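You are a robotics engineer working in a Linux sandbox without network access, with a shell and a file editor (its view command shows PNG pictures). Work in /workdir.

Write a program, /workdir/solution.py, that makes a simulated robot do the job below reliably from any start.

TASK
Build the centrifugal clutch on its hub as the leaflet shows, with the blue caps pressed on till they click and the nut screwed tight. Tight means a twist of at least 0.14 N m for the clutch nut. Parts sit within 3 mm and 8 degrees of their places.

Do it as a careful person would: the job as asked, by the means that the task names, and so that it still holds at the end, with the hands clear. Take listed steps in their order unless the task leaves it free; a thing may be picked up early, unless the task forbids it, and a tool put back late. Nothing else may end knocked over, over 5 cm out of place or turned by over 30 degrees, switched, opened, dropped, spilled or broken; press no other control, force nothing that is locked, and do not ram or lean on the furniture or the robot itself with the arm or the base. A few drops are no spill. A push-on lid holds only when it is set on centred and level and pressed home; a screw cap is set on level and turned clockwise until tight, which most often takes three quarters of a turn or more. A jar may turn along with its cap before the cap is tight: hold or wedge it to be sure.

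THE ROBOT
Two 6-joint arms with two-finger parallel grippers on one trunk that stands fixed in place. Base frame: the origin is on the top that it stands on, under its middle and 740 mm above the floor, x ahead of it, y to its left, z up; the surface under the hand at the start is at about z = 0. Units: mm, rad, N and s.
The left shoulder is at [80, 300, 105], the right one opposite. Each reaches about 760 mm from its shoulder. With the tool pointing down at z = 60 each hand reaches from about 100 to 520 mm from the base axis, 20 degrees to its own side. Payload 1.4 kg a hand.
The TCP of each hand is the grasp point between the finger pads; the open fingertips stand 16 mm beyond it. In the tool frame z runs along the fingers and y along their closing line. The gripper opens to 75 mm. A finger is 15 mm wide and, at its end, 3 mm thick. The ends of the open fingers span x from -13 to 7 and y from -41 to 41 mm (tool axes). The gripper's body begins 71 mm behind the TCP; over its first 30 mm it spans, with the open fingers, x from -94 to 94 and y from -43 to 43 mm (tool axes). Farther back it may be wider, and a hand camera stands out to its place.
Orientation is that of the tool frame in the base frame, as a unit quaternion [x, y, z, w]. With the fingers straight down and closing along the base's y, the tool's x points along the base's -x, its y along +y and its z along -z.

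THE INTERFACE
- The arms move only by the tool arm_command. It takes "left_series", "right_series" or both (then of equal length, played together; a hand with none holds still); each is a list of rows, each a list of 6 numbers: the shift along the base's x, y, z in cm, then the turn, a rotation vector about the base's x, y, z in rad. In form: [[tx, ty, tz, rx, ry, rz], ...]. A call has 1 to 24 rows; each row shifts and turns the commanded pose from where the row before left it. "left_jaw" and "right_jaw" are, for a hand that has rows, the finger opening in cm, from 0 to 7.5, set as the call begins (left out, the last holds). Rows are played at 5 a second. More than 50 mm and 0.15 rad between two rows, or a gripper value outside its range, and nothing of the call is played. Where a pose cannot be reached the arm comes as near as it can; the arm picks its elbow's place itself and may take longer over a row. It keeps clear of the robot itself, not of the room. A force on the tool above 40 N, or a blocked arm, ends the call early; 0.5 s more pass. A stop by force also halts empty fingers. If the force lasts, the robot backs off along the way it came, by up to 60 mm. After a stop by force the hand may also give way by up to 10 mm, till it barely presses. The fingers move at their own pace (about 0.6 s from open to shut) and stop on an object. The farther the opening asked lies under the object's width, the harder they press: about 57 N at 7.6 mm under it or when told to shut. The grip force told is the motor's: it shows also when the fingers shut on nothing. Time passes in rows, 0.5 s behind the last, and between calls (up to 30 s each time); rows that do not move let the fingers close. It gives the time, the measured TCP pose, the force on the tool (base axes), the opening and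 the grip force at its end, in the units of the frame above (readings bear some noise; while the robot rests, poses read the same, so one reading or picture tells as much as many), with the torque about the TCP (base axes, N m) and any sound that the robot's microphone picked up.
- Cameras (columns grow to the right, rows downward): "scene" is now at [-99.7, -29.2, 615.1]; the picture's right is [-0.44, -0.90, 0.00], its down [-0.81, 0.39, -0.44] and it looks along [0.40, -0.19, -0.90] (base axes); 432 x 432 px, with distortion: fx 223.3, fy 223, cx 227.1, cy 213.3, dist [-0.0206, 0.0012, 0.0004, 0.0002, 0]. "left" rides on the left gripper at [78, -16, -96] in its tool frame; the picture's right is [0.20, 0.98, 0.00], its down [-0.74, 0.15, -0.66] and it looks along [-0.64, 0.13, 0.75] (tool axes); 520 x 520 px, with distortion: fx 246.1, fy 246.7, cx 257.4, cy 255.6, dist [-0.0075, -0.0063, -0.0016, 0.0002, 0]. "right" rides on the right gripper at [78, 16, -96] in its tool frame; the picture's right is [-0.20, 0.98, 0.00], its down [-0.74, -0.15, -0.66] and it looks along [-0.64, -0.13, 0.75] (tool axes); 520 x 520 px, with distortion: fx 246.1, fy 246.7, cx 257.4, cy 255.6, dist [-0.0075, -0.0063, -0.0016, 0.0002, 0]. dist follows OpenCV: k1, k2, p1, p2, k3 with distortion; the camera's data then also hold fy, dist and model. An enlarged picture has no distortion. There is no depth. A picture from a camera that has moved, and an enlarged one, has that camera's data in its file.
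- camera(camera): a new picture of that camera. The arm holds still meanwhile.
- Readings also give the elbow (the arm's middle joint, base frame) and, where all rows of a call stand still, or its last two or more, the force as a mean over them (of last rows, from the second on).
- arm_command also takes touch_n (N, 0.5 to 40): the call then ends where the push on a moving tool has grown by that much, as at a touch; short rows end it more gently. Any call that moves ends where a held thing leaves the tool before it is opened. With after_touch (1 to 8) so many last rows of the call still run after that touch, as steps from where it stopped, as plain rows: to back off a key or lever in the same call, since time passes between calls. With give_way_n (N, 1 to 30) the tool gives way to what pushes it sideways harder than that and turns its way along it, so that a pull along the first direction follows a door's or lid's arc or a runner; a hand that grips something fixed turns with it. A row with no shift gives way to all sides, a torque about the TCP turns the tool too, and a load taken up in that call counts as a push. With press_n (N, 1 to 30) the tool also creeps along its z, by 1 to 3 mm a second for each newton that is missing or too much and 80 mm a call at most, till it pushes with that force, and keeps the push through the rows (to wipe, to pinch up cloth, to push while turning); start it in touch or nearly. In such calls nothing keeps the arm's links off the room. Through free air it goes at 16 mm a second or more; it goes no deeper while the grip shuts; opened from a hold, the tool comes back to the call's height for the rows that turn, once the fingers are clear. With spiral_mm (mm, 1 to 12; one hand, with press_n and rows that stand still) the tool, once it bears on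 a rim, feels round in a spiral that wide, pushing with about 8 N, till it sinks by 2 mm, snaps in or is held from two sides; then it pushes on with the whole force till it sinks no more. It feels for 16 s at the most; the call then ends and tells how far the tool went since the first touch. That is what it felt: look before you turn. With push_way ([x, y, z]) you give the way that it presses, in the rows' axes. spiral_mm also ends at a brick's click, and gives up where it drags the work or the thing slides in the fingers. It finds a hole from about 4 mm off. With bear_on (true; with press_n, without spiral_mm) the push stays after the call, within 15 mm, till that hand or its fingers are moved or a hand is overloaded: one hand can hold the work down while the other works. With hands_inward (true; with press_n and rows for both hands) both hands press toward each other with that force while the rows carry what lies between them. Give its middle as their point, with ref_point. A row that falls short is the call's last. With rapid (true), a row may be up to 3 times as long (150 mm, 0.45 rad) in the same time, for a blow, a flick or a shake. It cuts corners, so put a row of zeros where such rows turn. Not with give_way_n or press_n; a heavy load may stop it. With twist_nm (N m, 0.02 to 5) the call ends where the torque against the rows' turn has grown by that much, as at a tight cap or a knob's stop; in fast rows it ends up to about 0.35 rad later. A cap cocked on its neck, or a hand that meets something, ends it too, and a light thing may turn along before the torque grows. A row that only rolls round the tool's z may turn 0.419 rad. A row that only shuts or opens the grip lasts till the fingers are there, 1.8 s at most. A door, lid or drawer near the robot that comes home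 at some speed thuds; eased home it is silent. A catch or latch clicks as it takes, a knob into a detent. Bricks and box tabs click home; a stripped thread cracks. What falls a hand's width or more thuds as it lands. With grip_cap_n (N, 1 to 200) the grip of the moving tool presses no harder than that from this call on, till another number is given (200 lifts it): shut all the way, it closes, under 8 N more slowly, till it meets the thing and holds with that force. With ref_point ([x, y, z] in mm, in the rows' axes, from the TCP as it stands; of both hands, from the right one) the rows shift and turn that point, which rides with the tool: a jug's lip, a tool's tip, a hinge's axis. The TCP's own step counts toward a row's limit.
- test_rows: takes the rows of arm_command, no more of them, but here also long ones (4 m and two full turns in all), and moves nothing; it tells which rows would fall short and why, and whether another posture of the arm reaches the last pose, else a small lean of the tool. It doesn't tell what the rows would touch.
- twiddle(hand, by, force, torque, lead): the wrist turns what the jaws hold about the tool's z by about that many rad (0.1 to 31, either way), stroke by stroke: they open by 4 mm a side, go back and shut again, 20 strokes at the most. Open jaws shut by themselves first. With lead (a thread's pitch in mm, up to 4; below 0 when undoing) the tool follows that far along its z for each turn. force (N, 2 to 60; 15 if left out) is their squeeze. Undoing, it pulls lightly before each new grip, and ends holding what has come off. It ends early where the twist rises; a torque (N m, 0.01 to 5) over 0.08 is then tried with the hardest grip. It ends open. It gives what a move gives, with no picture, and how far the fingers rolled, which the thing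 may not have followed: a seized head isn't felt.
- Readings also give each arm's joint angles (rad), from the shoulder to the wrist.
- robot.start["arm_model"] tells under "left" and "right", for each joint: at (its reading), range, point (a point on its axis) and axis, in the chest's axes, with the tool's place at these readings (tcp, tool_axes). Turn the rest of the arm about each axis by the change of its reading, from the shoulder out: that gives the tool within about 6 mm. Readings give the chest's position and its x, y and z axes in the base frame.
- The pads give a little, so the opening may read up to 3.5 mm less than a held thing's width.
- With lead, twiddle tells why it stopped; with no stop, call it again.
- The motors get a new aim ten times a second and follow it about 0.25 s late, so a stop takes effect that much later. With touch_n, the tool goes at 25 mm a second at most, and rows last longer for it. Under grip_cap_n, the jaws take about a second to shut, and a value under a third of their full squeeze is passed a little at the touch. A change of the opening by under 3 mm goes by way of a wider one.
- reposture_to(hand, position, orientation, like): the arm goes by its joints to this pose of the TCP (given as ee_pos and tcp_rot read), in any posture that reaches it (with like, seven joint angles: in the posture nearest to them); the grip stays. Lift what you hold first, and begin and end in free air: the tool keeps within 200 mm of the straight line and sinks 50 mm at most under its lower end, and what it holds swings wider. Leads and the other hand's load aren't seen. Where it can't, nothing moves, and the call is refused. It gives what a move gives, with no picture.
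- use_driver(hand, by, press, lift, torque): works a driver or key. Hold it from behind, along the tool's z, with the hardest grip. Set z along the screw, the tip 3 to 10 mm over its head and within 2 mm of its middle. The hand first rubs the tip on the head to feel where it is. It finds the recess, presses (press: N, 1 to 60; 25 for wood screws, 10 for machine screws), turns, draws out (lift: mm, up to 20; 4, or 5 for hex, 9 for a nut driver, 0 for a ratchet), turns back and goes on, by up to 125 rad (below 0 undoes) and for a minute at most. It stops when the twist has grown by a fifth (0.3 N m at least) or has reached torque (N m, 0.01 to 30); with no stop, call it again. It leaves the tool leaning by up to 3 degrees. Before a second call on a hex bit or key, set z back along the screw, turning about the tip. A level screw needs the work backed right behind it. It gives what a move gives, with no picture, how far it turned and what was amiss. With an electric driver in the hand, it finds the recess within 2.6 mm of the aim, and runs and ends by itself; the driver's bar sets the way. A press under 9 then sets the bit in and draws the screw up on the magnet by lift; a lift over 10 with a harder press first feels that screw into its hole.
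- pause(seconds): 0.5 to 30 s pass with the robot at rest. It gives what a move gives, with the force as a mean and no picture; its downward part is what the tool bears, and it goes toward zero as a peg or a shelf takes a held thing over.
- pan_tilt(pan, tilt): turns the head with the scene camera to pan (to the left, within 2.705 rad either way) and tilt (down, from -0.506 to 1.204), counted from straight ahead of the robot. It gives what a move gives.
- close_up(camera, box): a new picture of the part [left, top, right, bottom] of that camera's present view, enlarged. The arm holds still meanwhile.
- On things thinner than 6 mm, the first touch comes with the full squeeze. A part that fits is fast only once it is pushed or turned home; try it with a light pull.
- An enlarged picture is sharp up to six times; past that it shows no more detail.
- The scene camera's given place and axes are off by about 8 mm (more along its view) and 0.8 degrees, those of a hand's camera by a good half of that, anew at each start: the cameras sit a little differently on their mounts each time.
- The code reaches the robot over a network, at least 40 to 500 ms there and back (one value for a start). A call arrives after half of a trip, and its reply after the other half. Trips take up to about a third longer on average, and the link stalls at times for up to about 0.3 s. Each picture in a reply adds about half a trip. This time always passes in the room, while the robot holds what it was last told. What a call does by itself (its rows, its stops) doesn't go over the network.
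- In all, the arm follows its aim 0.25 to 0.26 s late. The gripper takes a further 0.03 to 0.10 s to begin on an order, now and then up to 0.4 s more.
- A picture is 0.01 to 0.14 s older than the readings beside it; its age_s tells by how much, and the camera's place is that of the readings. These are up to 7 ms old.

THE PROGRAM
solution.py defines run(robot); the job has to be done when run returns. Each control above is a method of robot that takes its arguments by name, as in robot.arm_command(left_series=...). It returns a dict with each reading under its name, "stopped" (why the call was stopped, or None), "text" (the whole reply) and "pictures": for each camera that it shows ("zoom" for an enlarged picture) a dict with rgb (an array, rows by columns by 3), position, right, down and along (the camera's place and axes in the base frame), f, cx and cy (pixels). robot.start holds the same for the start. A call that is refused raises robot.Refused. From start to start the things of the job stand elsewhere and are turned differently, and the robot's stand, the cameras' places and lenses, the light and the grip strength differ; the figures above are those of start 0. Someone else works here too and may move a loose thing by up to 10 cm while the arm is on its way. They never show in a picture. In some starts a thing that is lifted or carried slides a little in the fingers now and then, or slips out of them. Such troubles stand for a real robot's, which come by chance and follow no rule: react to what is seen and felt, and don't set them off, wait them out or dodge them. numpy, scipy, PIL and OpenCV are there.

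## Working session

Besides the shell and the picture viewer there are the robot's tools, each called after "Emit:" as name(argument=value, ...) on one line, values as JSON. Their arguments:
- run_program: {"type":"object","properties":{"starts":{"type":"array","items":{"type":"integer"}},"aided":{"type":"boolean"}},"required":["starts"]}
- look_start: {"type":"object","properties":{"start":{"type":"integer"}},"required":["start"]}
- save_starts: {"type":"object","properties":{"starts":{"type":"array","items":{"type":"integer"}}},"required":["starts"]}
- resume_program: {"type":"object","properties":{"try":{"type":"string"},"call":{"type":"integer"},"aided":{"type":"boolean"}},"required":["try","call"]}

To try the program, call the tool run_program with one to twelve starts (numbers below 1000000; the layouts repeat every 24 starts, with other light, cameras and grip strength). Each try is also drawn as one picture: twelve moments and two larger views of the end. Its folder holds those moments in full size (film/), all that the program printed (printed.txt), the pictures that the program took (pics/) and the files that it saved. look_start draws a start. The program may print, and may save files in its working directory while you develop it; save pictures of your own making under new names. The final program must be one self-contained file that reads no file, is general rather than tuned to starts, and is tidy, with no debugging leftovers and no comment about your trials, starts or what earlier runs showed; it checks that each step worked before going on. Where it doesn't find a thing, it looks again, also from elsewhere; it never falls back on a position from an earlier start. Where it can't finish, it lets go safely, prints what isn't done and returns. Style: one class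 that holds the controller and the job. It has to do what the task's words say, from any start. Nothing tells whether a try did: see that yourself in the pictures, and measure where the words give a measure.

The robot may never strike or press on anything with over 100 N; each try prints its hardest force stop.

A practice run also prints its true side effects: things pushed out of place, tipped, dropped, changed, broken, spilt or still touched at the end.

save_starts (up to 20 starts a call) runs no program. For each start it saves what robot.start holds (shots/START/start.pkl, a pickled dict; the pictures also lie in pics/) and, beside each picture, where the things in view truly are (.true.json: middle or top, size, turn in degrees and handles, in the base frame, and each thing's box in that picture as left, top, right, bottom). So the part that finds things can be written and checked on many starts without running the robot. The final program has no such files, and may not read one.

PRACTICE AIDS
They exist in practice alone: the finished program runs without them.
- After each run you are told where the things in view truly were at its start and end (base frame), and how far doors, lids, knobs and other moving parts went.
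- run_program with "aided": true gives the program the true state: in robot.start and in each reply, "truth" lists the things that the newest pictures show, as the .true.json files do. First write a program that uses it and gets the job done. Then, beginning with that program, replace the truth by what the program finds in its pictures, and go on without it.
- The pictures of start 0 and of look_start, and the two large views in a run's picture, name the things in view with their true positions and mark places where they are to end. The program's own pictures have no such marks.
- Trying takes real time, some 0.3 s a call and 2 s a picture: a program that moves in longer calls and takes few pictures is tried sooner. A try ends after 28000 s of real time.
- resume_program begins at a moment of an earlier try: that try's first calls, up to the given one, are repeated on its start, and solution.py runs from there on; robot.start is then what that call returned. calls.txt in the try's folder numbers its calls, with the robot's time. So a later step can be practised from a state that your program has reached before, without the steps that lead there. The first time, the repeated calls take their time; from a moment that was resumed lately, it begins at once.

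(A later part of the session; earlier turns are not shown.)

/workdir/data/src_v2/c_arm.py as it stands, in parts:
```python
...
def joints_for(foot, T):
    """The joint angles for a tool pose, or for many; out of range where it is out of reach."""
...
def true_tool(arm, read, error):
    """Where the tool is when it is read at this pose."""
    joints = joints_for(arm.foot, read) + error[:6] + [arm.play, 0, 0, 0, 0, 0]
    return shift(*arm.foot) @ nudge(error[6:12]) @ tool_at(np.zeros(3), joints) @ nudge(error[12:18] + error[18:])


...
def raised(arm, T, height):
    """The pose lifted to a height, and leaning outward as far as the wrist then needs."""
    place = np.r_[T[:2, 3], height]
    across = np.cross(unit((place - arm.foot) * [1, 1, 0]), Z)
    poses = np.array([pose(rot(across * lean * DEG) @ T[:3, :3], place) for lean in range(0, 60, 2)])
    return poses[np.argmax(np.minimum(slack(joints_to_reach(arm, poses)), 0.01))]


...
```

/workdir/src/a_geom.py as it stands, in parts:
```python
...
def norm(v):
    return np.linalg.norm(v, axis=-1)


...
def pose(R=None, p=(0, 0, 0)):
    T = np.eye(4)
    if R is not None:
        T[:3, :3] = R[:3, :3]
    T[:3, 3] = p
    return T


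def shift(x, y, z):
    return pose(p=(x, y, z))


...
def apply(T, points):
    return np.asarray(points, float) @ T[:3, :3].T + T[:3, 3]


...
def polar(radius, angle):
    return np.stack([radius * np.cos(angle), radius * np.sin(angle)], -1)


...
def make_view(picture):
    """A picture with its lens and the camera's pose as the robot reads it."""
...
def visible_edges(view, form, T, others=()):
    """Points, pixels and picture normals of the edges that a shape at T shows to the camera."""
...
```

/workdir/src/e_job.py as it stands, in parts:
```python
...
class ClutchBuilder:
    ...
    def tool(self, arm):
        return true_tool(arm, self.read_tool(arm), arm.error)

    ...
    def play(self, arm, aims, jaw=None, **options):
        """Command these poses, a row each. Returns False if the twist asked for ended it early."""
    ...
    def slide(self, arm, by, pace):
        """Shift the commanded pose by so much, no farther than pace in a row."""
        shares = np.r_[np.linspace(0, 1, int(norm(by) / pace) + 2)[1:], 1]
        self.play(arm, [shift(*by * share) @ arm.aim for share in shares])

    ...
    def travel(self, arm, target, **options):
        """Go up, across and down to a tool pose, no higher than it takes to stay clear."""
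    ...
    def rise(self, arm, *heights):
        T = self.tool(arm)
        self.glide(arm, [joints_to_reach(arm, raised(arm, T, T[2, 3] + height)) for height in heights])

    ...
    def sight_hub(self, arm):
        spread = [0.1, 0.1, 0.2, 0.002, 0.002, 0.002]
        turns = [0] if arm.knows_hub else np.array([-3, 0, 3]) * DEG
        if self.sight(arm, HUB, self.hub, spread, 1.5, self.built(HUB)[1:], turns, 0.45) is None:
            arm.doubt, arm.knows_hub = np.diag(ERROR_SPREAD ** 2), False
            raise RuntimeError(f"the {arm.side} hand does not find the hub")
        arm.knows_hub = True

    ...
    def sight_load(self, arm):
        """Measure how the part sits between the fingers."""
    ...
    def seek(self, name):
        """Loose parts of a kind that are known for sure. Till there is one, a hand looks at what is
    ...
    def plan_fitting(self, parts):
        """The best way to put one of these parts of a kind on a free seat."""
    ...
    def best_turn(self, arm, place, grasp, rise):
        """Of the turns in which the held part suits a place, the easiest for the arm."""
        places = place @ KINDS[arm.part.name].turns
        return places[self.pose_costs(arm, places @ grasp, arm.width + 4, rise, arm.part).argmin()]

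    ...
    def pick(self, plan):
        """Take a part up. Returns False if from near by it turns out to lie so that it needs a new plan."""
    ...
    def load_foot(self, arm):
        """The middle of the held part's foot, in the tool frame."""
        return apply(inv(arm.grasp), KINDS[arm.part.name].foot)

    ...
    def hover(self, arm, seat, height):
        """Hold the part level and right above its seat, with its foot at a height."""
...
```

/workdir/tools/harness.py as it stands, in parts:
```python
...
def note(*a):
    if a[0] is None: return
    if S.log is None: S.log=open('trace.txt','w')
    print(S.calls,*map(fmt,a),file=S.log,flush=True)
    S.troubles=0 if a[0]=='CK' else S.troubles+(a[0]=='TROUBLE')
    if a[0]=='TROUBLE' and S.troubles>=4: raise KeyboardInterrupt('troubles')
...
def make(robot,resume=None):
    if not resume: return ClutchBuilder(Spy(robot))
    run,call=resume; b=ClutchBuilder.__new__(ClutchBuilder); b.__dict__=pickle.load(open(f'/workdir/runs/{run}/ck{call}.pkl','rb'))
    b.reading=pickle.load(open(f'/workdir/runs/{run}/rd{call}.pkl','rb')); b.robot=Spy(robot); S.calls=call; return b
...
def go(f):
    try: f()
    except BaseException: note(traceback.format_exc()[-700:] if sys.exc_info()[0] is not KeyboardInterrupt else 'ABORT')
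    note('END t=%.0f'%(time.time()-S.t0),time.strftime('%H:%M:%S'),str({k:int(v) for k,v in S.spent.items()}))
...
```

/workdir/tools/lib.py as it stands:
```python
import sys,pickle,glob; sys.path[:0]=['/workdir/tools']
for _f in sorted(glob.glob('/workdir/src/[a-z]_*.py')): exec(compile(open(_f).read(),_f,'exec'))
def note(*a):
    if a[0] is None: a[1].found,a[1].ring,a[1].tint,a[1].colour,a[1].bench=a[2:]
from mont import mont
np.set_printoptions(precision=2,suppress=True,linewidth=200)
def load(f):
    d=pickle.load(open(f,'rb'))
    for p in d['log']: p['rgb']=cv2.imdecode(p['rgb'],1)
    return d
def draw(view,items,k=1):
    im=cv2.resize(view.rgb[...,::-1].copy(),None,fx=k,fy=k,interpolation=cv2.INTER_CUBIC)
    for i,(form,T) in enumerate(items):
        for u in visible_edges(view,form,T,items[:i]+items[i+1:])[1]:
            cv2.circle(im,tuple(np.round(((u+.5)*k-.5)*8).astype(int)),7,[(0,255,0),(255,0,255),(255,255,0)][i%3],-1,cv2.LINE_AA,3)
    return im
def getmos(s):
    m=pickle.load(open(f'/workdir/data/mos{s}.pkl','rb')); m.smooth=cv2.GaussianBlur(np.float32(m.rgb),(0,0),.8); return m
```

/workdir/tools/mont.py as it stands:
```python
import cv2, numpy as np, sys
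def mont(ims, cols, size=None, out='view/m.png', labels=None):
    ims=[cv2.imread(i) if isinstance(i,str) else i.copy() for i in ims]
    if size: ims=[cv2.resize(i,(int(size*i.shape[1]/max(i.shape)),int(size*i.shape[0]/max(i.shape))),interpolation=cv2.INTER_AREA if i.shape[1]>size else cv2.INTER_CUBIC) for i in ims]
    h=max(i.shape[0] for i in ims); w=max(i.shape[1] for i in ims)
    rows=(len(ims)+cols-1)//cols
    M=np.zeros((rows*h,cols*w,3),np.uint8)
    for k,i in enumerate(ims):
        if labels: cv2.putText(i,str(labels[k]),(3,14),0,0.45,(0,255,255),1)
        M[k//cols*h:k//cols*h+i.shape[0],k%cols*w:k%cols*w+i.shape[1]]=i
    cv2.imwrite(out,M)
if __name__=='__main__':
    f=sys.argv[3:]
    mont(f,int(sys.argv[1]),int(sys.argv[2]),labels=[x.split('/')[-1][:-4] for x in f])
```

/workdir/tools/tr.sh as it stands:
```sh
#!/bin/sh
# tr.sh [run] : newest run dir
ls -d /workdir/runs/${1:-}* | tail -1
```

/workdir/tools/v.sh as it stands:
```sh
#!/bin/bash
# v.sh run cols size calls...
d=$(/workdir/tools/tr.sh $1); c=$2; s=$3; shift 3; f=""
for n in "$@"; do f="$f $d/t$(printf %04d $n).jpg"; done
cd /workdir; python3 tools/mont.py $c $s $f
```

```bash
cd /workdir && d=$(tools/tr.sh 037_start81); awk '($1>=349 && $1<=390) || ($1>=417 && $1<=488)' $d/trace.txt | cut -c1-150
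```

```text
349 lag [-0.8 0.4 -4.3 0.2 -0.9 -0.5]
350 sight 5.1 0.88 0.92 [1.1 0.5 0.7 -0.5 -0.7 -0.1]
352 sight 1.5 0.83 0.92 [0.0 0.1 0.3 -0.1 0.1 -0.1]
356 pick shoe [-1.1 -0.2 -2.3 -0.2 0.2 -0.1]
357 grip 28.10 45.90
359 load 0.79 0.74 [-0.1 0.1 -4.4 -0.1 0.5 1.9]
360 lag [0.3 -0.1 0.5 -0.3 -0.1 -0.1]
361 load 0.65 0.74 [0.1 -0.1 -0.2 -0.4 -0.1 -0.3]
362 sight 1.5 0.83 0.60 [-2.7 0.4 -0.6 -0.2 -0.0 -0.1]
364 load 0.71 0.74 [0.2 -0.1 -0.3 0.8 -0.1 0.6]
365 sight 0.9 0.78 0.61 [-0.8 -0.0 0.8 -0.2 -0.2 -0.1]
371 settled [0.5 -0.6 0.9 0.5 0.4 0.4]
372 lowered 51.10 54.99 [0.9 -0.2 5.5] 28.10
373 lowered 51.10 55.11 [-0.9 2.0 3.9] 28.10
374 lowered 51.10 54.96 [-1.6 1.7 2.6] 28.10
376 load 0.70 0.74 [0.0 -0.0 -0.0 -0.0 -0.1 -0.0]
377 sight 0.9 0.77 0.60 [-1.1 -0.0 0.1 -0.1 -0.1 -0.1]
378 settled [-0.5 0.2 -0.8 -0.2 0.1 -0.2]
379 lowered 51.10 54.59 [3.9 -2.3 5.8] 28.10
380 lowered 51.10 54.45 [-1.4 1.7 3.4] 28.10
381 lowered 51.10 54.33 [-2.2 2.4 3.2] 28.10
383 load 0.69 0.74 [-0.1 0.0 0.1 -0.0 -0.0 0.0]
384 sight 0.7 0.78 0.60 [-0.5 0.0 0.2 -0.1 -0.1 -0.1]
387 settled [-0.5 0.5 0.3 -0.5 0.1 -0.2]
388 lowered 51.10 54.67 [-0.3 1.8 3.7] 28.10
389 lowered 51.10 54.58 [-4.3 4.6 2.8] 28.10
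390 lowered 51.10 54.54 [-3.0 2.8 2.9] 28.10
390 TROUBLE the shoe does not go on
417 SURVEY 10 cap 0.91T
417 PLAN shoe 3.22 3.22
418 lag [-1.1 -2.3 1.4 0.6 -0.3 -0.0]
419 sight 5.4 0.88 0.88 [1.0 -0.2 1.2 -0.4 -0.3 -0.3]
421 sight 2.1 0.83 0.97 [-0.4 0.2 0.1 0.1 -0.0 0.0]
423 pick shoe [-0.3 -0.3 0.2 -0.0 0.1 -0.1]
424 grip 29.20 46.30
426 load 0.81 0.79 [0.6 -0.4 0.6 -0.2 -0.0 0.8]
428 lag [1.1 -1.1 -0.7 -0.7 0.2 0.3]
429 load 0.75 0.80 [-0.0 -0.1 0.5 -0.4 0.7 0.0]
430 sight 1.7 0.86 0.71 [-1.4 1.5 -0.2 0.1 0.1 0.1]
432 load 0.78 0.81 [0.1 -0.1 -0.2 0.0 -0.3 0.2]
433 sight 0.9 0.88 0.59 [-0.7 -0.1 0.4 -0.1 0.0 -0.0]
435 settled [0.5 -0.5 -0.2 0.4 -0.3 0.4]
436 lowered 51.10 43.97 [0.8 0.5 -0.3] 29.20
437 lowered 44.10 42.48 [1.9 3.3 2.3] 29.20
441 sight 0.9 0.81 0.77 [-0.2 -0.3 -0.3 0.0 0.0 -0.1]
442 sight 2.5 0.86 0.87 [0.4 0.4 0.0 -0.6 0.2 -0.5]
442 INSPECT shoe [-0.6 -0.0 -0.3] 0.59
442 CK t=483 clock 515.90
442 PLAN shoe 3.01 3.01
443 lag [-0.7 2.7 -0.7 0.2 -0.1 -0.5]
444 lag [-1.1 -0.5 -3.5 -0.2 -1.0 -0.0]
445 sight 5.1 0.81 0.98 [-1.1 -0.2 -0.8 0.1 -0.2 -0.1]
447 sight 1.5 0.76 0.93 [0.4 0.2 0.0 -0.3 -0.0 -0.0]
448 pick shoe [0.2 -0.6 0.5 -0.1 0.3 -0.0]
449 grip 29.20 45.20
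451 load 0.76 0.74 [1.3 -0.3 0.4 -0.0 -0.3 3.7]
452 lag [1.4 -0.6 2.6 0.2 0.6 0.0]
453 load 0.65 0.74 [0.1 -0.0 -0.0 -0.1 -0.0 -0.0]
454 sight 1.4 0.80 0.60 [-2.3 0.7 -0.4 -0.2 0.1 -0.2]
456 load 0.67 0.74 [0.1 -0.2 0.3 -0.7 -0.7 0.3]
457 sight 0.8 0.76 0.57 [-0.5 -0.2 0.3 -0.1 -0.1 0.0]
463 settled [1.7 1.9 -3.6 -0.4 0.0 0.6]
464 lowered 51.10 53.74 [2.5 -0.3 4.9] 29.20
465 lowered 51.10 53.79 [-1.5 3.1 1.8] 29.20
466 lowered 51.10 53.77 [-0.1 3.3 2.4] 29.20
468 load 0.66 0.74 [0.5 -0.7 0.8 -2.2 -1.3 0.5]
469 sight 0.8 0.77 0.57 [-0.8 0.4 0.2 -0.0 0.0 -0.1]
471 load 0.67 0.74 [0.0 -0.0 0.0 0.1 0.0 0.1]
472 sight 0.5 0.75 0.58 [0.6 -0.1 0.0 -0.0 -0.3 0.0]
474 settled [-0.4 -0.0 0.6 -0.2 -0.1 0.3]
475 lowered 51.10 54.99 [2.6 -2.2 7.0] 29.20
476 lowered 51.10 54.98 [-1.7 1.3 2.8] 29.20
477 lowered 51.10 55.12 [-1.5 2.1 2.7] 29.20
479 load 0.70 0.74 [0.1 -0.1 -0.1 0.1 -0.0 0.1]
480 sight 0.7 0.77 0.56 [-1.0 0.1 0.1 -0.0 -0.1 -0.1]
485 settled [-0.2 0.1 -0.3 0.3 0.1 0.3]
486 lowered 51.10 55.23 [2.8 -2.2 5.9] 29.20
487 lowered 51.10 55.22 [-1.0 2.0 3.5] 29.20
488 lowered 51.10 55.10 [-2.7 4.9 1.7] 29.20
488 TROUBLE the shoe does not go on
```

```bash
cd /workdir && tools/v.sh 037_start81 3 500 98 99 111 364 365 377; d=$(tools/tr.sh 037_start81); awk '$1<=83' $d/trace.txt | cut -c1-150
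```

```text
1 fingers 0.83 1.00 [1.7 3.1 0.5 -0.0 0.0 0.0]
2 fingers 0.82 0.97 [1.7 -4.9 -4.7 -0.1 0.0 0.1]
3 lag [1.1 0.3 0.7 -0.1 0.5 0.1]
4 lag [0.8 -2.0 -0.4 0.0 0.1 0.0]
14 jig 0.86 1.00 [0.0 0.0 0.0 0.0 0.0 0.0]
14 CK t=13 clock 8.30
32 SURVEY 17 cap 0.91T damper 0.76T
32 PLAN bush 0.82 0.82
33 lag [0.6 -0.1 -1.9 -0.1 -0.6 -0.2]
34 sight 20.1 0.83 1.00 [19.5 12.9 -4.6 2.9 -0.6 0.6]
35 lag [0.1 -0.1 -1.1 0.3 0.1 -0.0]
36 sight 5.5 0.82 1.00 [-1.1 1.0 0.1 0.3 -0.2 -0.0]
38 sight 2.4 0.81 1.00 [0.7 0.2 -0.0 0.0 0.0 0.0]
41 pick bush [0.2 -0.6 1.0 0.1 0.1 0.0]
42 grip 10.40 33.00
44 load 0.83 0.46 [0.6 -0.2 1.0 0.0 0.3 -0.0]
45 lag [0.4 -1.0 -1.1 -0.3 -0.3 0.1]
46 sight 1.8 0.90 0.97 [-0.7 -0.8 -0.4 -0.0 -0.2 -0.2]
48 load 0.84 0.46 [0.5 0.1 -0.8 -0.2 0.1 -0.0]
49 sight 0.9 0.88 0.93 [0.5 -0.4 0.3 0.0 -0.1 0.1]
55 settled [-0.2 -0.7 0.5 -0.1 0.1 0.0]
56 lowered 61.90 56.09 [0.2 0.9 0.3] 10.10
57 lowered 39.10 40.12 [2.9 -2.2 7.1] 10.10
61 sight 1.0 0.86 0.97 [-0.1 0.2 -0.1 -0.0 -0.0 0.0]
62 sight 2.5 0.92 0.77 [-0.4 0.5 1.6 -0.1 -0.1 0.0]
62 INSPECT bush [-0.6 0.1 1.6] 0.16
62 CK t=58 clock 56.30
62 PLAN bush 0.82 0.82
63 lag [-2.1 0.4 1.2 0.4 -0.2 -0.2]
64 sight 5.3 0.83 1.00 [-0.6 1.3 0.1 0.3 -0.2 0.0]
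66 sight 1.9 0.84 1.00 [0.1 -0.3 -0.3 0.1 -0.0 0.0]
68 pick bush [0.5 -0.2 0.9 -0.1 0.5 -0.2]
69 grip 10.80 31.80
71 load 0.81 0.49 [1.0 -0.2 0.8 0.1 0.4 0.0]
72 lag [2.7 0.4 1.5 -0.3 0.0 0.1]
73 sight 1.4 0.87 0.90 [-0.0 0.4 -0.0 -0.0 -0.2 0.1]
75 load 0.83 0.49 [0.0 0.0 0.0 -0.2 0.0 0.0]
76 sight 0.8 0.87 0.85 [0.6 0.1 0.2 0.0 -0.0 0.1]
76 settled [0.0 -0.1 -0.8 -0.4 -0.3 -0.2]
77 lowered 61.90 57.70 [1.1 -1.0 1.7] 10.80
78 lowered 39.10 39.62 [1.0 -1.7 4.8] 10.80
82 sight 0.9 0.85 0.90 [-0.4 -0.0 0.1 0.0 -0.0 -0.0]
83 sight 2.5 0.88 0.78 [-0.5 -0.7 1.6 0.0 -0.1 -0.0]
83 INSPECT bush [-0.8 0.4 1.6] 0.11
83 CK t=79 clock 78.70
83 PLAN bush 0.91 0.91
```

View /workdir/view/m.png

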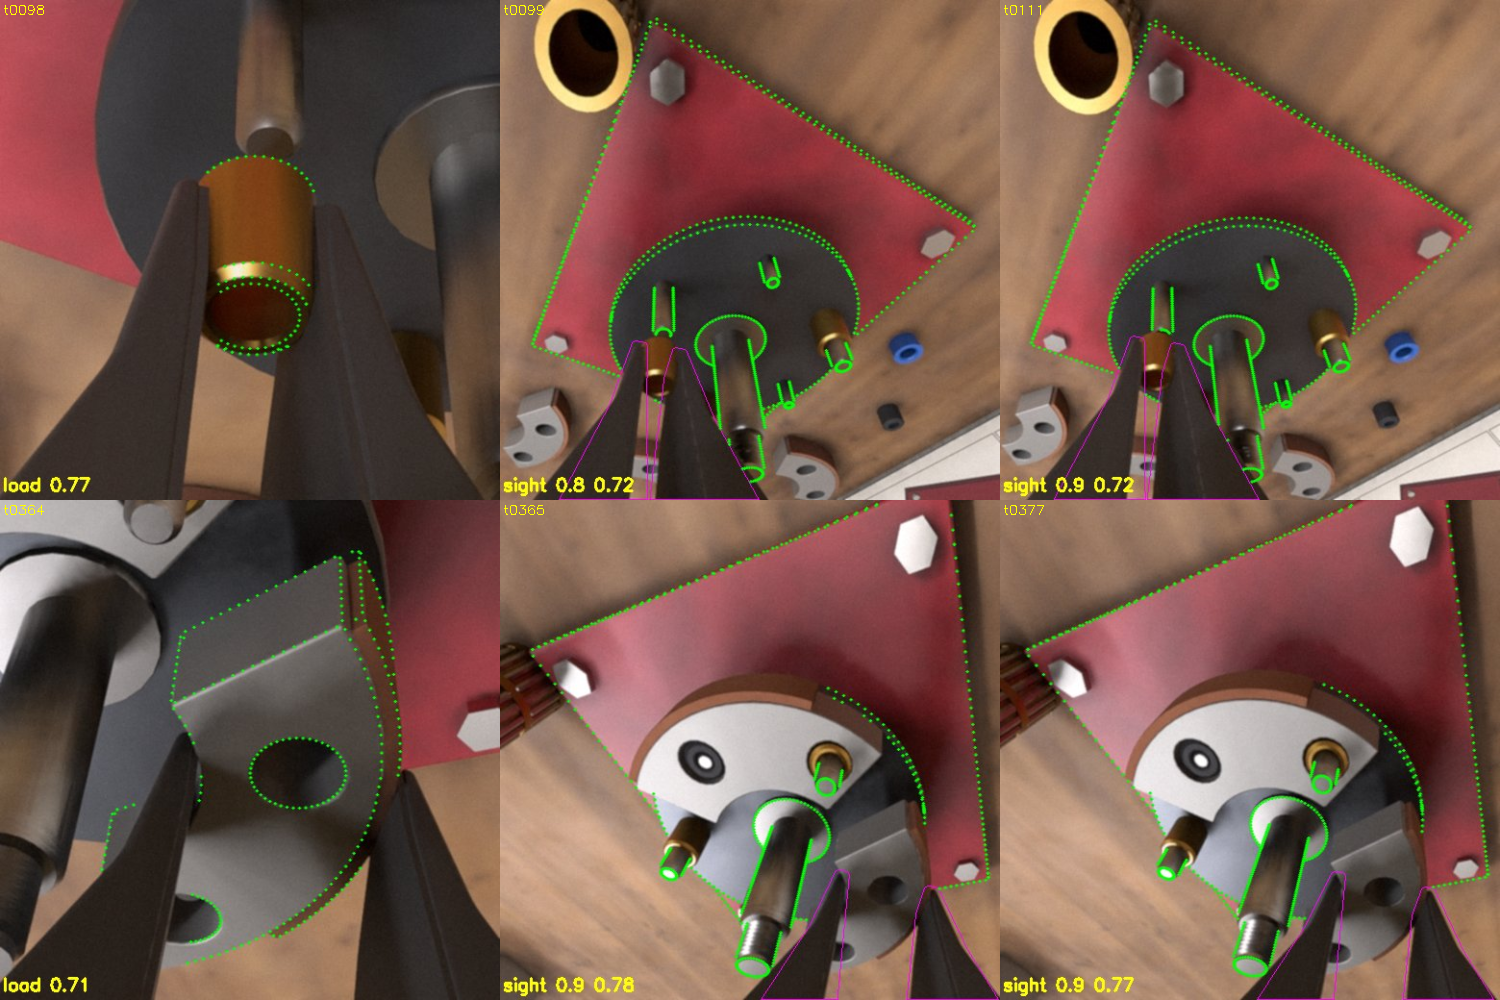

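```bash
cd /workdir && cat > solution.py <<'EOF'
import sys; sys.path.insert(0,'/workdir/tools')
from harness import *
def run(robot):
    b=make(robot,('037_start81',83))
    def f():
        plan=b.plan_fitting(b.seek('bush')); b.pick(plan); arm=plan.arm; step=STEPS['bush']; height=plan.place[2,3]
        seat=b.best_turn(arm,plan.place,arm.grasp,step.entries[0]+4-height)
        high=shift(0,0,SHAFT_TOP+14-height)@seat@arm.grasp
        b.travel(arm,raised(arm,high,high[2,3])); b.sight_hub(arm)
        def st(tag):
            note(tag,apply(b.tool(arm),b.load_foot(arm))-seat[:3,3]*[1,1,0],'cmd-read',(joints_for(arm.foot,arm.aim)-arm.joints)[None]/DEG,b.reading[arm.side+'_ft_force'],'post',arm.error[18:])
        for n in range(4):
            b.hover(arm,seat,step.entries[0]+2.5); st('hover')
            b.sight_hub(arm); st('resight')
            b.slide(arm,(61.9-6-apply(true_tool(arm,arm.aim,arm.error),b.load_foot(arm))[2])*Z,5); st('down')
            b.sight_load(arm); b.sight_hub(arm); st('resight')
            if apply(b.tool(arm),b.load_foot(arm))[2]>63 and n in (0,1):
                a=arm.aim
                for ang in np.arange(8)*np.pi/4:
                    b.play(arm,[shift(*polar(5,ang),0)@a]); st('circ')
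                b.play(arm,[a])
            if n==1: b.rise(arm,20,40)
    go(f)
EOF
```

```text
(no output)
```

Emit:
resume_program(try="037_start81", call=83)

```text
start 81: the program ran to its end; ended at 137 s after 70 calls; force stops 0; side effects: cl bush1 is still touched; picture: runs/038_start81/film.png
truly, at the start (base frame, mm): rubber damper middle [411.0, 148.0, 7.0], turned 27.0 degrees; clutch shoe middle [444.0, -29.0, 8.0], turned 7.0 degrees; bronze pivot bush middle [468.0, 144.0, 8.0], turned -96.0 degrees; clutch shoe middle [260.0, -73.0, 8.0], turned -53.0 degrees; rubber damper middle [449.0, 41.0, 7.0], turned -128.0 degrees; clutch shoe middle [352.0, -77.0, 8.0], turned 19.0 degrees; side plate middle [157.0, -189.0, 6.0], turned 77.0 degrees; needle bearing middle [225.0, 134.0, 24.0], turned -80.0 degrees; sprocket drum middle [393.0, -267.0, 24.0], turned 21.0 degrees; thrust washer middle [316.0, 277.0, 11.0], turned -68.0 degrees; blue retaining cap middle [510.0, 323.0, 5.0], turned -167.0 degrees; blue retaining cap middle [412.0, 83.0, 5.0], turned -101.0 degrees; clutch nut middle [192.0, 281.0, 8.0], turned 176.0 degrees; cylinder head middle [445.0, -555.0, 12.0], turned -90.0 degrees; clutch leaflet middle [602.0, 60.0, 133.0], turned -91.0 degrees; gasket set carton middle [675.0, -430.0, 55.0], turned -94.0 degrees
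truly, at the end (base frame, mm): rubber damper middle [411.0, 148.0, 7.0], turned 27.0 degrees; clutch shoe middle [444.0, -29.0, 8.0], turned 7.0 degrees; bronze pivot bush middle [273.0, 78.0, 73.0], turned -90.0 degrees; clutch shoe middle [260.0, -73.0, 8.0], turned -53.0 degrees; bronze pivot bush middle [337.0, 96.0, 47.0], turned 165.0 degrees; rubber damper middle [449.0, 41.0, 7.0], turned -128.0 degrees; clutch shoe middle [352.0, -77.0, 8.0], turned 19.0 degrees; side plate middle [157.0, -189.0, 6.0], turned 77.0 degrees; needle bearing middle [225.0, 134.0, 24.0], turned -80.0 degrees; sprocket drum middle [393.0, -267.0, 24.0], turned 21.0 degrees; thrust washer middle [316.0, 277.0, 11.0], turned -68.0 degrees; blue retaining cap middle [510.0, 323.0, 5.0], turned -167.0 degrees; blue retaining cap middle [412.0, 83.0, 5.0], turned -101.0 degrees; clutch nut middle [192.0, 281.0, 8.0], turned 176.0 degrees; clutch leaflet middle [602.0, 60.0, 133.0], turned -91.0 degrees
```

```bash
cd /workdir && d=$(tools/tr.sh 038_start81); cat $d/trace.txt | cut -c1-170 | sed 's/ post.*circ//'
```

```text
84 lag [0.0 1.6 -0.6 -0.0 0.5 -0.0]
85 sight 5.2 0.85 1.00 [-0.9 -3.4 2.7 0.1 -0.2 0.0]
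87 sight 1.7 0.82 1.00 [0.3 1.0 -0.6 0.2 -0.1 0.0]
89 pick bush [-0.3 0.0 -1.0 -0.2 -0.3 -0.3]
90 grip 10.40 31.20
92 load 0.83 0.45 [2.0 -0.3 2.6 -0.5 -1.6 -0.0]
93 lag [0.6 -2.6 2.7 0.4 0.1 0.1]
94 sight 1.4 0.74 0.88 [-0.3 0.3 -0.3 0.1 -0.0 0.1]
96 load 0.79 0.45 [0.3 0.1 0.3 0.2 -0.1 -0.0]
97 sight 0.8 0.72 0.71 [-0.4 -0.2 0.2 0.3 0.0 0.0]
98 settled [0.1 0.3 0.3 0.3 0.3 -0.1]
98 hover [-0.3 -0.0 68.7] cmd-read [-0.2 0.4 0.1 -0.3 -0.3 -0.1] [-0.3 0.8 0.5] post [0.5 0.3 0.0 -0.1 -0.2 0.0]
99 sight 0.4 0.71 0.70 [0.3 0.2 -0.2 0.1 -0.0 0.0]
99 resight [-0.4 -0.3 68.8] cmd-read [-0.2 0.4 0.1 -0.3 -0.3 -0.1] [-0.3 0.8 0.5] post [0.3 0.2 -0.1 -0.1 -0.2 0.1]
100 down [1.0 -0.6 65.7] cmd-read [-0.3 0.7 1.5 -1.7 -0.2 -0.1] [2.0 -1.2 6.2] post [0.3 0.2 -0.1 -0.1 -0.2 0.1]
101 load 0.81 0.45 [-0.1 -0.0 -0.1 0.1 0.2 -0.0]
102 sight 0.4 0.69 0.68 [-0.4 -0.2 -0.3 -0.0 0.0 -0.0]
102 resight [1.2 -0.4 65.9] cmd-read [-0.3 0.7 1.5 -1.7 -0.2 -0.1] [2.0 -1.2 6.2] post [0.5 0.4 -0.2 -0.1 -0.2 0.0]
103 circ [1.9 -0.2 66.1] cmd-read [0.0 1.4 0.6 -1.5 -0.5 0.4] [-0.6 0.1 4.6] post [0.4 0.4 -0.2 -0.1 -0.2 0.0]
104 circ [2.0 0.1 66.1] cmd-read [0.2 1.1 1.0 -1.1 -0.7 0.5] [0.3 -2.6 5.4] post [0.4 0.4 -0.2 -0.1 -0.2 0.0]
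105 circ [2.1 0.1 65.9] cmd-read [-0.0 1.0 1.1 -0.5 -0.7 0.3] [0.5 -1.6 5.6] post [0.4 0.3 -0.2 -0.1 -0.2 0.0]
106 circ [1.5 -0.2 65.9] cmd-read [-0.3 1.2 0.9 -0.0 -0.5 -0.1] [1.2 0.1 5.8] post [0.4 0.3 -0.2 -0.1 -0.1 0.0]
107 circ [1.0 -0.6 65.9] cmd-read [-0.5 1.4 0.7 -0.1 0.1 -0.4] [-0.7 1.6 3.9] post [0.4 0.3 -0.2 -0.1 -0.1 0.0]
108 circ [1.1 -0.7 65.8] cmd-read [-0.5 1.4 0.5 -0.8 0.4 -0.5] [-0.5 2.2 3.9] post [0.3 0.3 -0.2 -0.1 -0.1 0.0]
109 circ [1.2 -1.0 65.8] cmd-read [-0.3 1.6 0.4 -1.3 0.4 -0.2] [-1.3 2.2 4.7] post [0.3 0.3 -0.2 -0.1 -0.1 0.0]
110 circ [1.4 -0.8 65.8] cmd-read [0.1 1.5 0.4 -1.6 0.5 0.4] [-2.7 2.1 4.7] post [0.3 0.3 -0.2 -0.1 -0.1 0.0]
113 load 0.77 0.45 [0.1 0.1 0.1 0.1 -0.2 0.0]
114 sight 0.9 0.70 0.69 [-0.1 0.3 0.3 -0.0 -0.0 -0.0]
120 settled [1.0 0.7 -0.7 0.1 -0.4 0.2]
120 hover [-1.0 0.6 67.7] cmd-read [-0.2 -0.4 0.3 -0.1 0.2 -0.1] [1.2 0.5 -0.6] post [0.1 0.3 0.1 -0.0 -0.1 0.0]
121 sight 0.6 0.70 0.69 [-0.3 -0.2 -0.1 -0.1 0.0 -0.1]
121 resight [-0.9 0.8 67.8] cmd-read [-0.2 -0.4 0.3 -0.1 0.2 -0.1] [1.2 0.5 -0.6] post [0.2 0.5 0.0 -0.0 -0.0 -0.0]
122 down [-0.4 0.4 65.6] cmd-read [-0.3 0.7 1.4 -1.5 0.2 0.1] [2.7 -2.8 7.0] post [0.2 0.4 0.0 -0.0 -0.0 -0.0]
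123 load 0.81 0.43 [-0.1 -0.0 -0.1 0.0 0.0 -0.0]
124 sight 0.4 0.67 0.68 [-0.1 0.0 -0.4 0.0 -0.0 -0.0]
124 resight [-0.2 0.4 65.8] cmd-read [-0.3 0.7 1.4 -1.5 0.2 0.1] [2.7 -2.8 7.0] post [0.2 0.5 -0.2 -0.0 -0.1 -0.0]
125 circ [-0.0 0.3 65.6] cmd-read [0.1 1.2 0.8 -1.5 -0.0 0.4] [-3.1 1.1 4.4] post [0.2 0.5 -0.2 -0.0 -0.0 -0.0]
126 circ [0.3 0.7 66.0] cmd-read [0.1 0.7 1.5 -1.5 -0.3 0.4] [-0.3 -2.2 6.1] post [0.2 0.5 -0.2 -0.0 -0.0 -0.0]
127 circ [0.2 0.9 66.0] cmd-read [-0.1 0.7 1.4 -0.7 -0.3 0.3] [0.6 -1.8 4.7] post [0.2 0.5 -0.2 -0.0 -0.0 -0.0]
128 circ [-0.2 0.9 65.8] cmd-read [-0.4 0.7 1.5 -0.5 -0.2 -0.3] [0.4 -0.6 4.8] post [0.2 0.4 -0.2 -0.0 -0.0 -0.0]
129 circ [-0.8 0.1 66.0] cmd-read [-0.5 1.1 1.0 -0.4 0.5 -0.5] [0.6 1.0 3.7] post [0.2 0.4 -0.2 -0.0 -0.0 -0.0]
130 circ [-1.3 -0.2 65.8] cmd-read [-0.5 1.1 1.0 -1.1 0.8 -0.4] [-2.7 3.4 2.9] post [0.2 0.4 -0.2 -0.0 -0.0 -0.0]
131 circ [-1.2 -0.3 65.7] cmd-read [-0.2 1.3 0.7 -1.5 0.9 -0.1] [-1.3 1.5 3.8] post [0.1 0.4 -0.1 -0.0 -0.0 -0.0]
132 circ [-0.5 -0.0 65.8] cmd-read [0.0 1.3 0.6 -1.7 0.8 0.3] [-2.5 1.4 4.4] post [0.1 0.4 -0.1 -0.0 -0.0 -0.0]
136 load 0.80 0.43 [0.0 0.0 0.0 0.0 -0.1 -0.0]
137 sight 1.1 0.72 0.74 [-0.7 0.1 -0.0 0.3 0.1 0.1]
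138 settled [0.5 -0.0 -0.3 -0.5 0.1 -0.1]
138 hover [-0.2 0.5 68.1] cmd-read [0.1 0.1 0.4 -0.3 0.3 0.1] [1.7 -2.7 2.1] post [0.4 0.5 -0.0 -0.1 -0.2 0.0]
139 sight 0.4 0.69 0.70 [0.4 0.1 0.0 -0.2 -0.0 -0.0]
139 resight [-0.3 0.1 68.1] cmd-read [0.1 0.1 0.4 -0.3 0.3 0.1] [1.7 -2.7 2.1] post [0.1 0.3 -0.0 -0.1 -0.1 0.0]
140 down [0.7 1.4 59.7] cmd-read [-0.1 0.2 0.6 -0.6 0.4 0.0] [0.6 0.5 0.9] post [0.1 0.3 -0.0 -0.1 -0.1 0.0]
141 load 0.85 0.42 [-0.1 -0.0 -0.0 -0.0 0.2 0.0]
142 sight 0.5 0.72 0.64 [-0.8 -0.1 0.2 0.2 0.1 -0.1]
142 resight [1.0 2.0 59.5] cmd-read [-0.1 0.2 0.6 -0.6 0.4 0.0] [0.6 0.5 0.9] post [0.5 0.7 0.2 -0.2 -0.2 -0.0]
144 load 0.82 0.43 [0.1 0.0 0.1 -0.0 -0.0 0.0]
145 sight 0.5 0.70 0.69 [0.3 -0.1 0.0 -0.1 -0.0 0.1]
149 settled [-0.2 0.2 -0.1 -0.5 -0.0 0.2]
149 hover [-0.1 -0.2 68.3] cmd-read [-0.2 0.4 0.0 -0.1 0.5 -0.0] [0.6 -0.8 1.1] post [0.3 0.4 0.1 -0.1 -0.1 0.0]
150 sight 0.6 0.70 0.70 [-0.3 0.0 -0.2 -0.0 -0.0 -0.0]
150 resight [0.1 -0.1 68.4] cmd-read [-0.2 0.4 0.0 -0.1 0.5 -0.0] [0.6 -0.8 1.1] post [0.3 0.6 -0.1 -0.1 -0.1 -0.0]
151 down [0.2 -0.1 65.7] cmd-read [-0.2 0.7 1.4 -1.7 0.5 -0.0] [2.4 -3.3 6.4] post [0.3 0.5 -0.1 -0.1 -0.1 -0.0]
152 load 0.84 0.43 [-0.1 0.0 -0.0 0.0 0.0 -0.0]
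153 sight 0.4 0.69 0.69 [-0.5 0.0 -0.4 -0.0 -0.0 -0.0]
153 resight [0.6 0.1 65.9] cmd-read [-0.2 0.7 1.4 -1.7 0.5 -0.0] [2.4 -3.3 6.4] post [0.4 0.9 -0.3 -0.1 -0.1 -0.0]
153 END t=109 22:36:16 {'arm_command': 37, 'close_up': 17}
```

```bash
cd /workdir && tools/v.sh 038_start81 2 900 152 153
```

```text
(no output)
```

View /workdir/view/m.png

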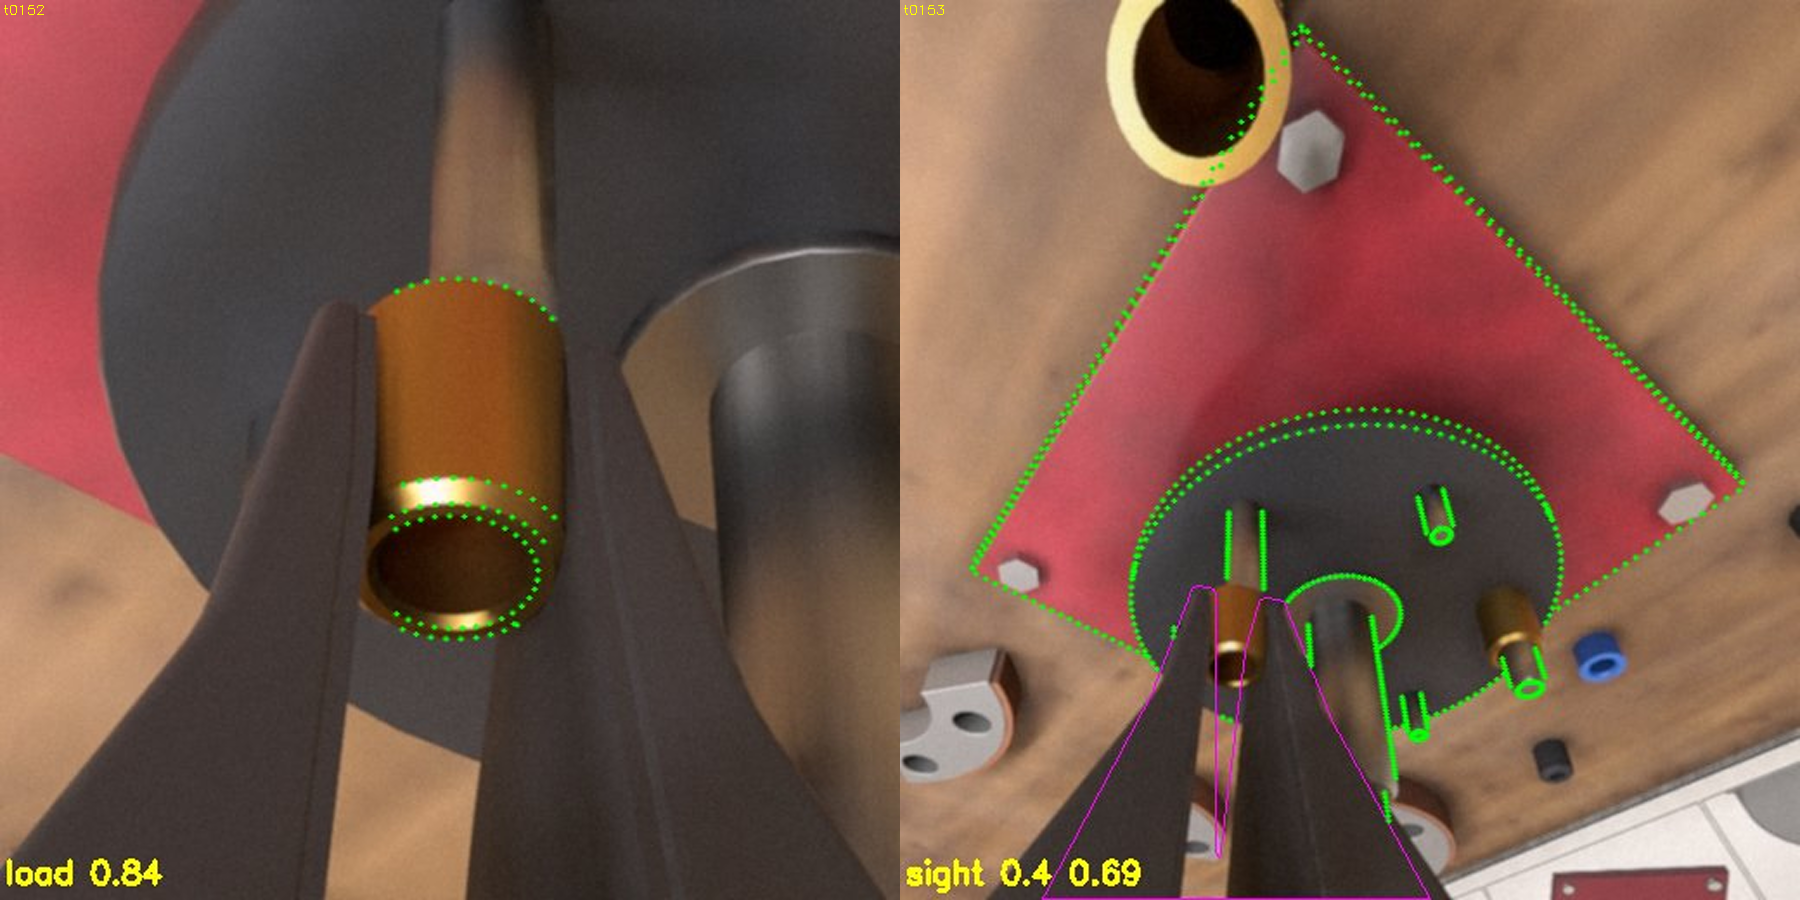

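```bash
cd /workdir && cat > tools/vw.py <<'EOF'
import lib,subprocess
from lib import *
def views(run):
    d=subprocess.check_output(['/workdir/tools/tr.sh',run]).decode().strip(); out={}
    with open(d+'/views.pkl','rb') as f:
        while True:
            try: v=pickle.load(f)
            except EOFError: break
            out[v['call']]=v
    return out
def mk(v):
    L=v['lens']; w=make_view(dict(rgb=cv2.imdecode(v['jpg'],1),f=L[0,0],fy=L[1,1],cx=L[0,2],cy=L[1,2],right=X,down=Y,along=Z,position=np.zeros(3)))
    if 'mask' in v: w.masked=cv2.imdecode(v['mask'],0)
    return w
EOF
cat > /tmp/a.py <<'EOF'
import sys; sys.path.insert(0,'/workdir/tools')
from vw import *
np.set_printoptions(precision=2,suppress=True)
V=views('038_start81')
for a,b in ((96,97),(101,102),(123,124),(141,142),(152,153)):
    L,H=V[a]['found'].pose,V[b]['found'].pose
    rel=inv(H)@L; seat=min(STEPS['bush'].seats,key=lambda s:norm(s[:3,3]-rel[:3,3]))
    print(a,rel[:3,3]-seat[:3,3]*[1,1,0],'cam',H[:3,:3]@((rel[:3,3]-seat[:3,3])*[1,1,0]),V[a]['lens'][:2].ravel(),V[b]['lens'][:2].ravel())
ims=[]
for a,b in ((152,153),(141,142)):
    w=mk(V[a]); im=w.rgb[...,::-1].copy()
    for u in visible_edges(w,HUB,V[b]['found'].pose)[1]: cv2.circle(im,tuple(np.round(u*8).astype(int)),8,(0,255,0),-1,cv2.LINE_AA,3)
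    ims.append(cv2.resize(im,(900,900)))
cv2.imwrite('view/m.png',np.hstack(ims))
EOF
python3 /tmp/a.py
```

```text
96 [-2.08  0.48 71.3 ] cam [-2.13 -0.18 -0.07] [1469.6    0.   223.6    0.  1469.6  373.4] [434.6   0.  175.8   0.  434.6 407.8]
101 [-1.51 -2.25 65.88] cam [-1.16  1.5   1.93] [1469.6    0.   223.6    0.  1469.6  373.4] [423.9   0.  176.8   0.  423.9 401.8]
123 [-2.16 -0.47 65.92] cam [-2.07  0.44  0.65] [1469.6    0.   223.6    0.  1469.6  373.4] [429.1   0.  180.5   0.  429.1 397. ]
141 [-0.08 -0.31 59.36] cam [-0.03  0.2   0.25] [1469.6    0.   223.6    0.  1469.6  373.4] [419.    0.  183.2   0.  419.  382.5]
152 [-1.99 -1.32 65.87] cam [-1.78  0.97  1.26] [1469.6    0.   223.6    0.  1469.6  373.4] [427.4   0.  181.7   0.  427.4 399.2]
```

View /workdir/view/m.png

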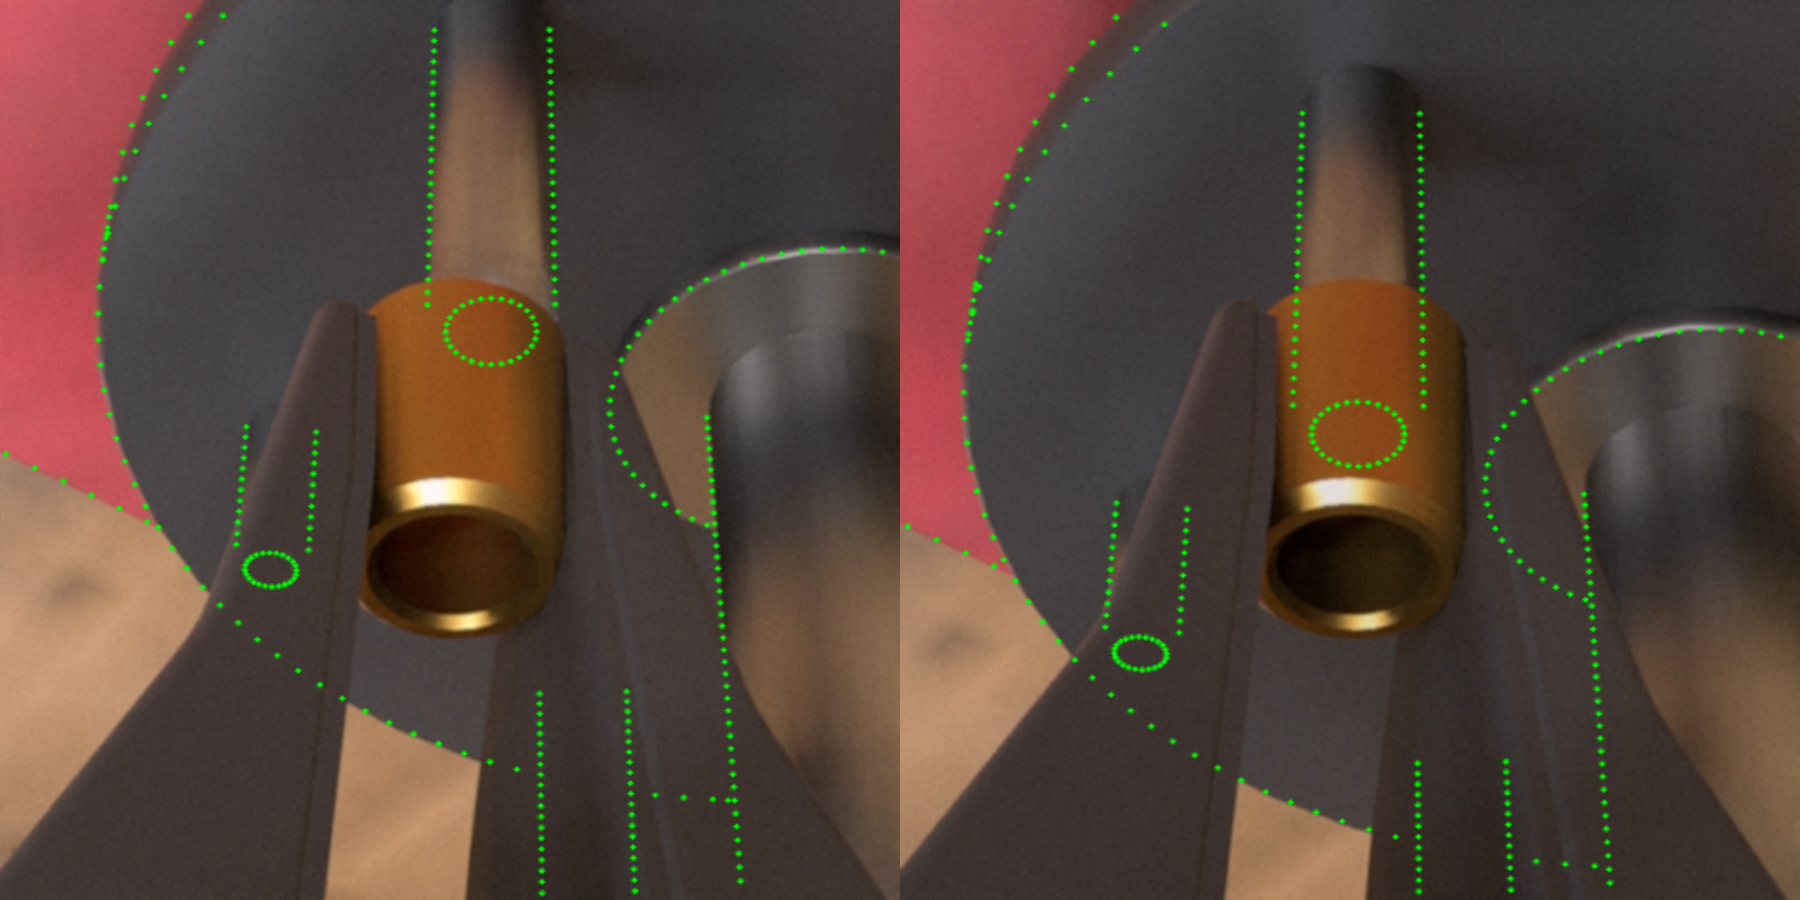

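```bash
cd /workdir && cat > /tmp/a.py <<'EOF'
import sys; sys.path.insert(0,'/workdir/tools')
from vw import *
import glob,json
np.set_printoptions(precision=2,suppress=True)
ck=pickle.load(open('runs/037_start81/ck83.pkl','rb'))
for a in ck['arms']: print(inv(a.given_mount)[:3,3],inv(a.mount)[:3,3],a.view.pose[:3,3])
print(sorted(glob.glob('runs/037_start81/pics/*'))[:12])
for c in (14,62,83,180,212,243):
    r=pickle.load(open('runs/037_start81/rd%d.pkl'%c,'rb'))
    for f in glob.glob('runs/037_start81/pics/%03d*.json'%c):
        j=json.load(open(f)); print(f,j)
        P=pose(np.array([j['right'],j['down'],j['along']]).T,j['position'])
        for s in ('left','right'):
            T=pose(Rotation.from_quat(r[s+'_tcp_rot']).as_matrix(),r[s+'_ee_pos']); print(s,(inv(T)@P)[:3,3])
EOF
python3 /tmp/a.py | cut -c1-400; ls shots | head -30
```

```text
[ 79.95 -16.59 -97.27] [ 78.27 -19.76 -97.77] [318.  280.6 212.7]
[ 78.03  15.54 -96.52] [ 76.35  20.54 -91.75] [ 323.1 -281.1  217.8]
['runs/037_start81/pics/000_left.json', 'runs/037_start81/pics/000_left.png', 'runs/037_start81/pics/000_right.json', 'runs/037_start81/pics/000_right.png', 'runs/037_start81/pics/000_scene.json', 'runs/037_start81/pics/000_scene.png', 'runs/037_start81/pics/001_zoom.json', 'runs/037_start81/pics/001_zoom.png', 'runs/037_start81/pics/002_zoom.json', 'runs/037_start81/pics/002_zoom.png', 'runs/037_
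runs/037_start81/pics/014_zoom.json {'position': [-92.3, 6.0, 615.9], 'right': [0.0884, -0.9961, 0.0], 'down': [-0.8871, -0.0787, -0.4549], 'along': [0.4531, 0.0402, -0.8905], 'f': 861.1, 'cx': -328.1, 'cy': 390.7, 'age_s': 0.02}
left [-182.53 -293.51 -403.63]
right [-184.1   308.   -401.16]
runs/037_start81/pics/083_zoom.json {'position': [249.0, 87.9, 176.2], 'right': [0.5675, 0.8233, -0.0059], 'down': [0.5763, -0.3921, 0.717], 'along': [0.588, -0.4104, -0.697], 'f': 1469.6, 'cx': 223.6, 'cy': 379.5, 'age_s': 0.022}
left [ 79.81 -18.46 -95.39]
right [ 319.1   389.8  -162.94]
runs/037_start81/pics/243_zoom.json {'position': [475.5, 115.6, 133.3], 'right': [0.9501, -0.3102, -0.0329], 'down': [-0.2182, -0.7362, 0.6405], 'along': [-0.2229, -0.6014, -0.7672], 'f': 1471.0, 'cx': 241.4, 'cy': 468.9, 'age_s': 0.036}
left [-77.32 180.42 -58.71]
right [408.81 414.4   48.96]
0
1
10
11
12
13
14
15
16
17
18
19
2
20
21
22
23
3
4
5
6
7
8
9
```

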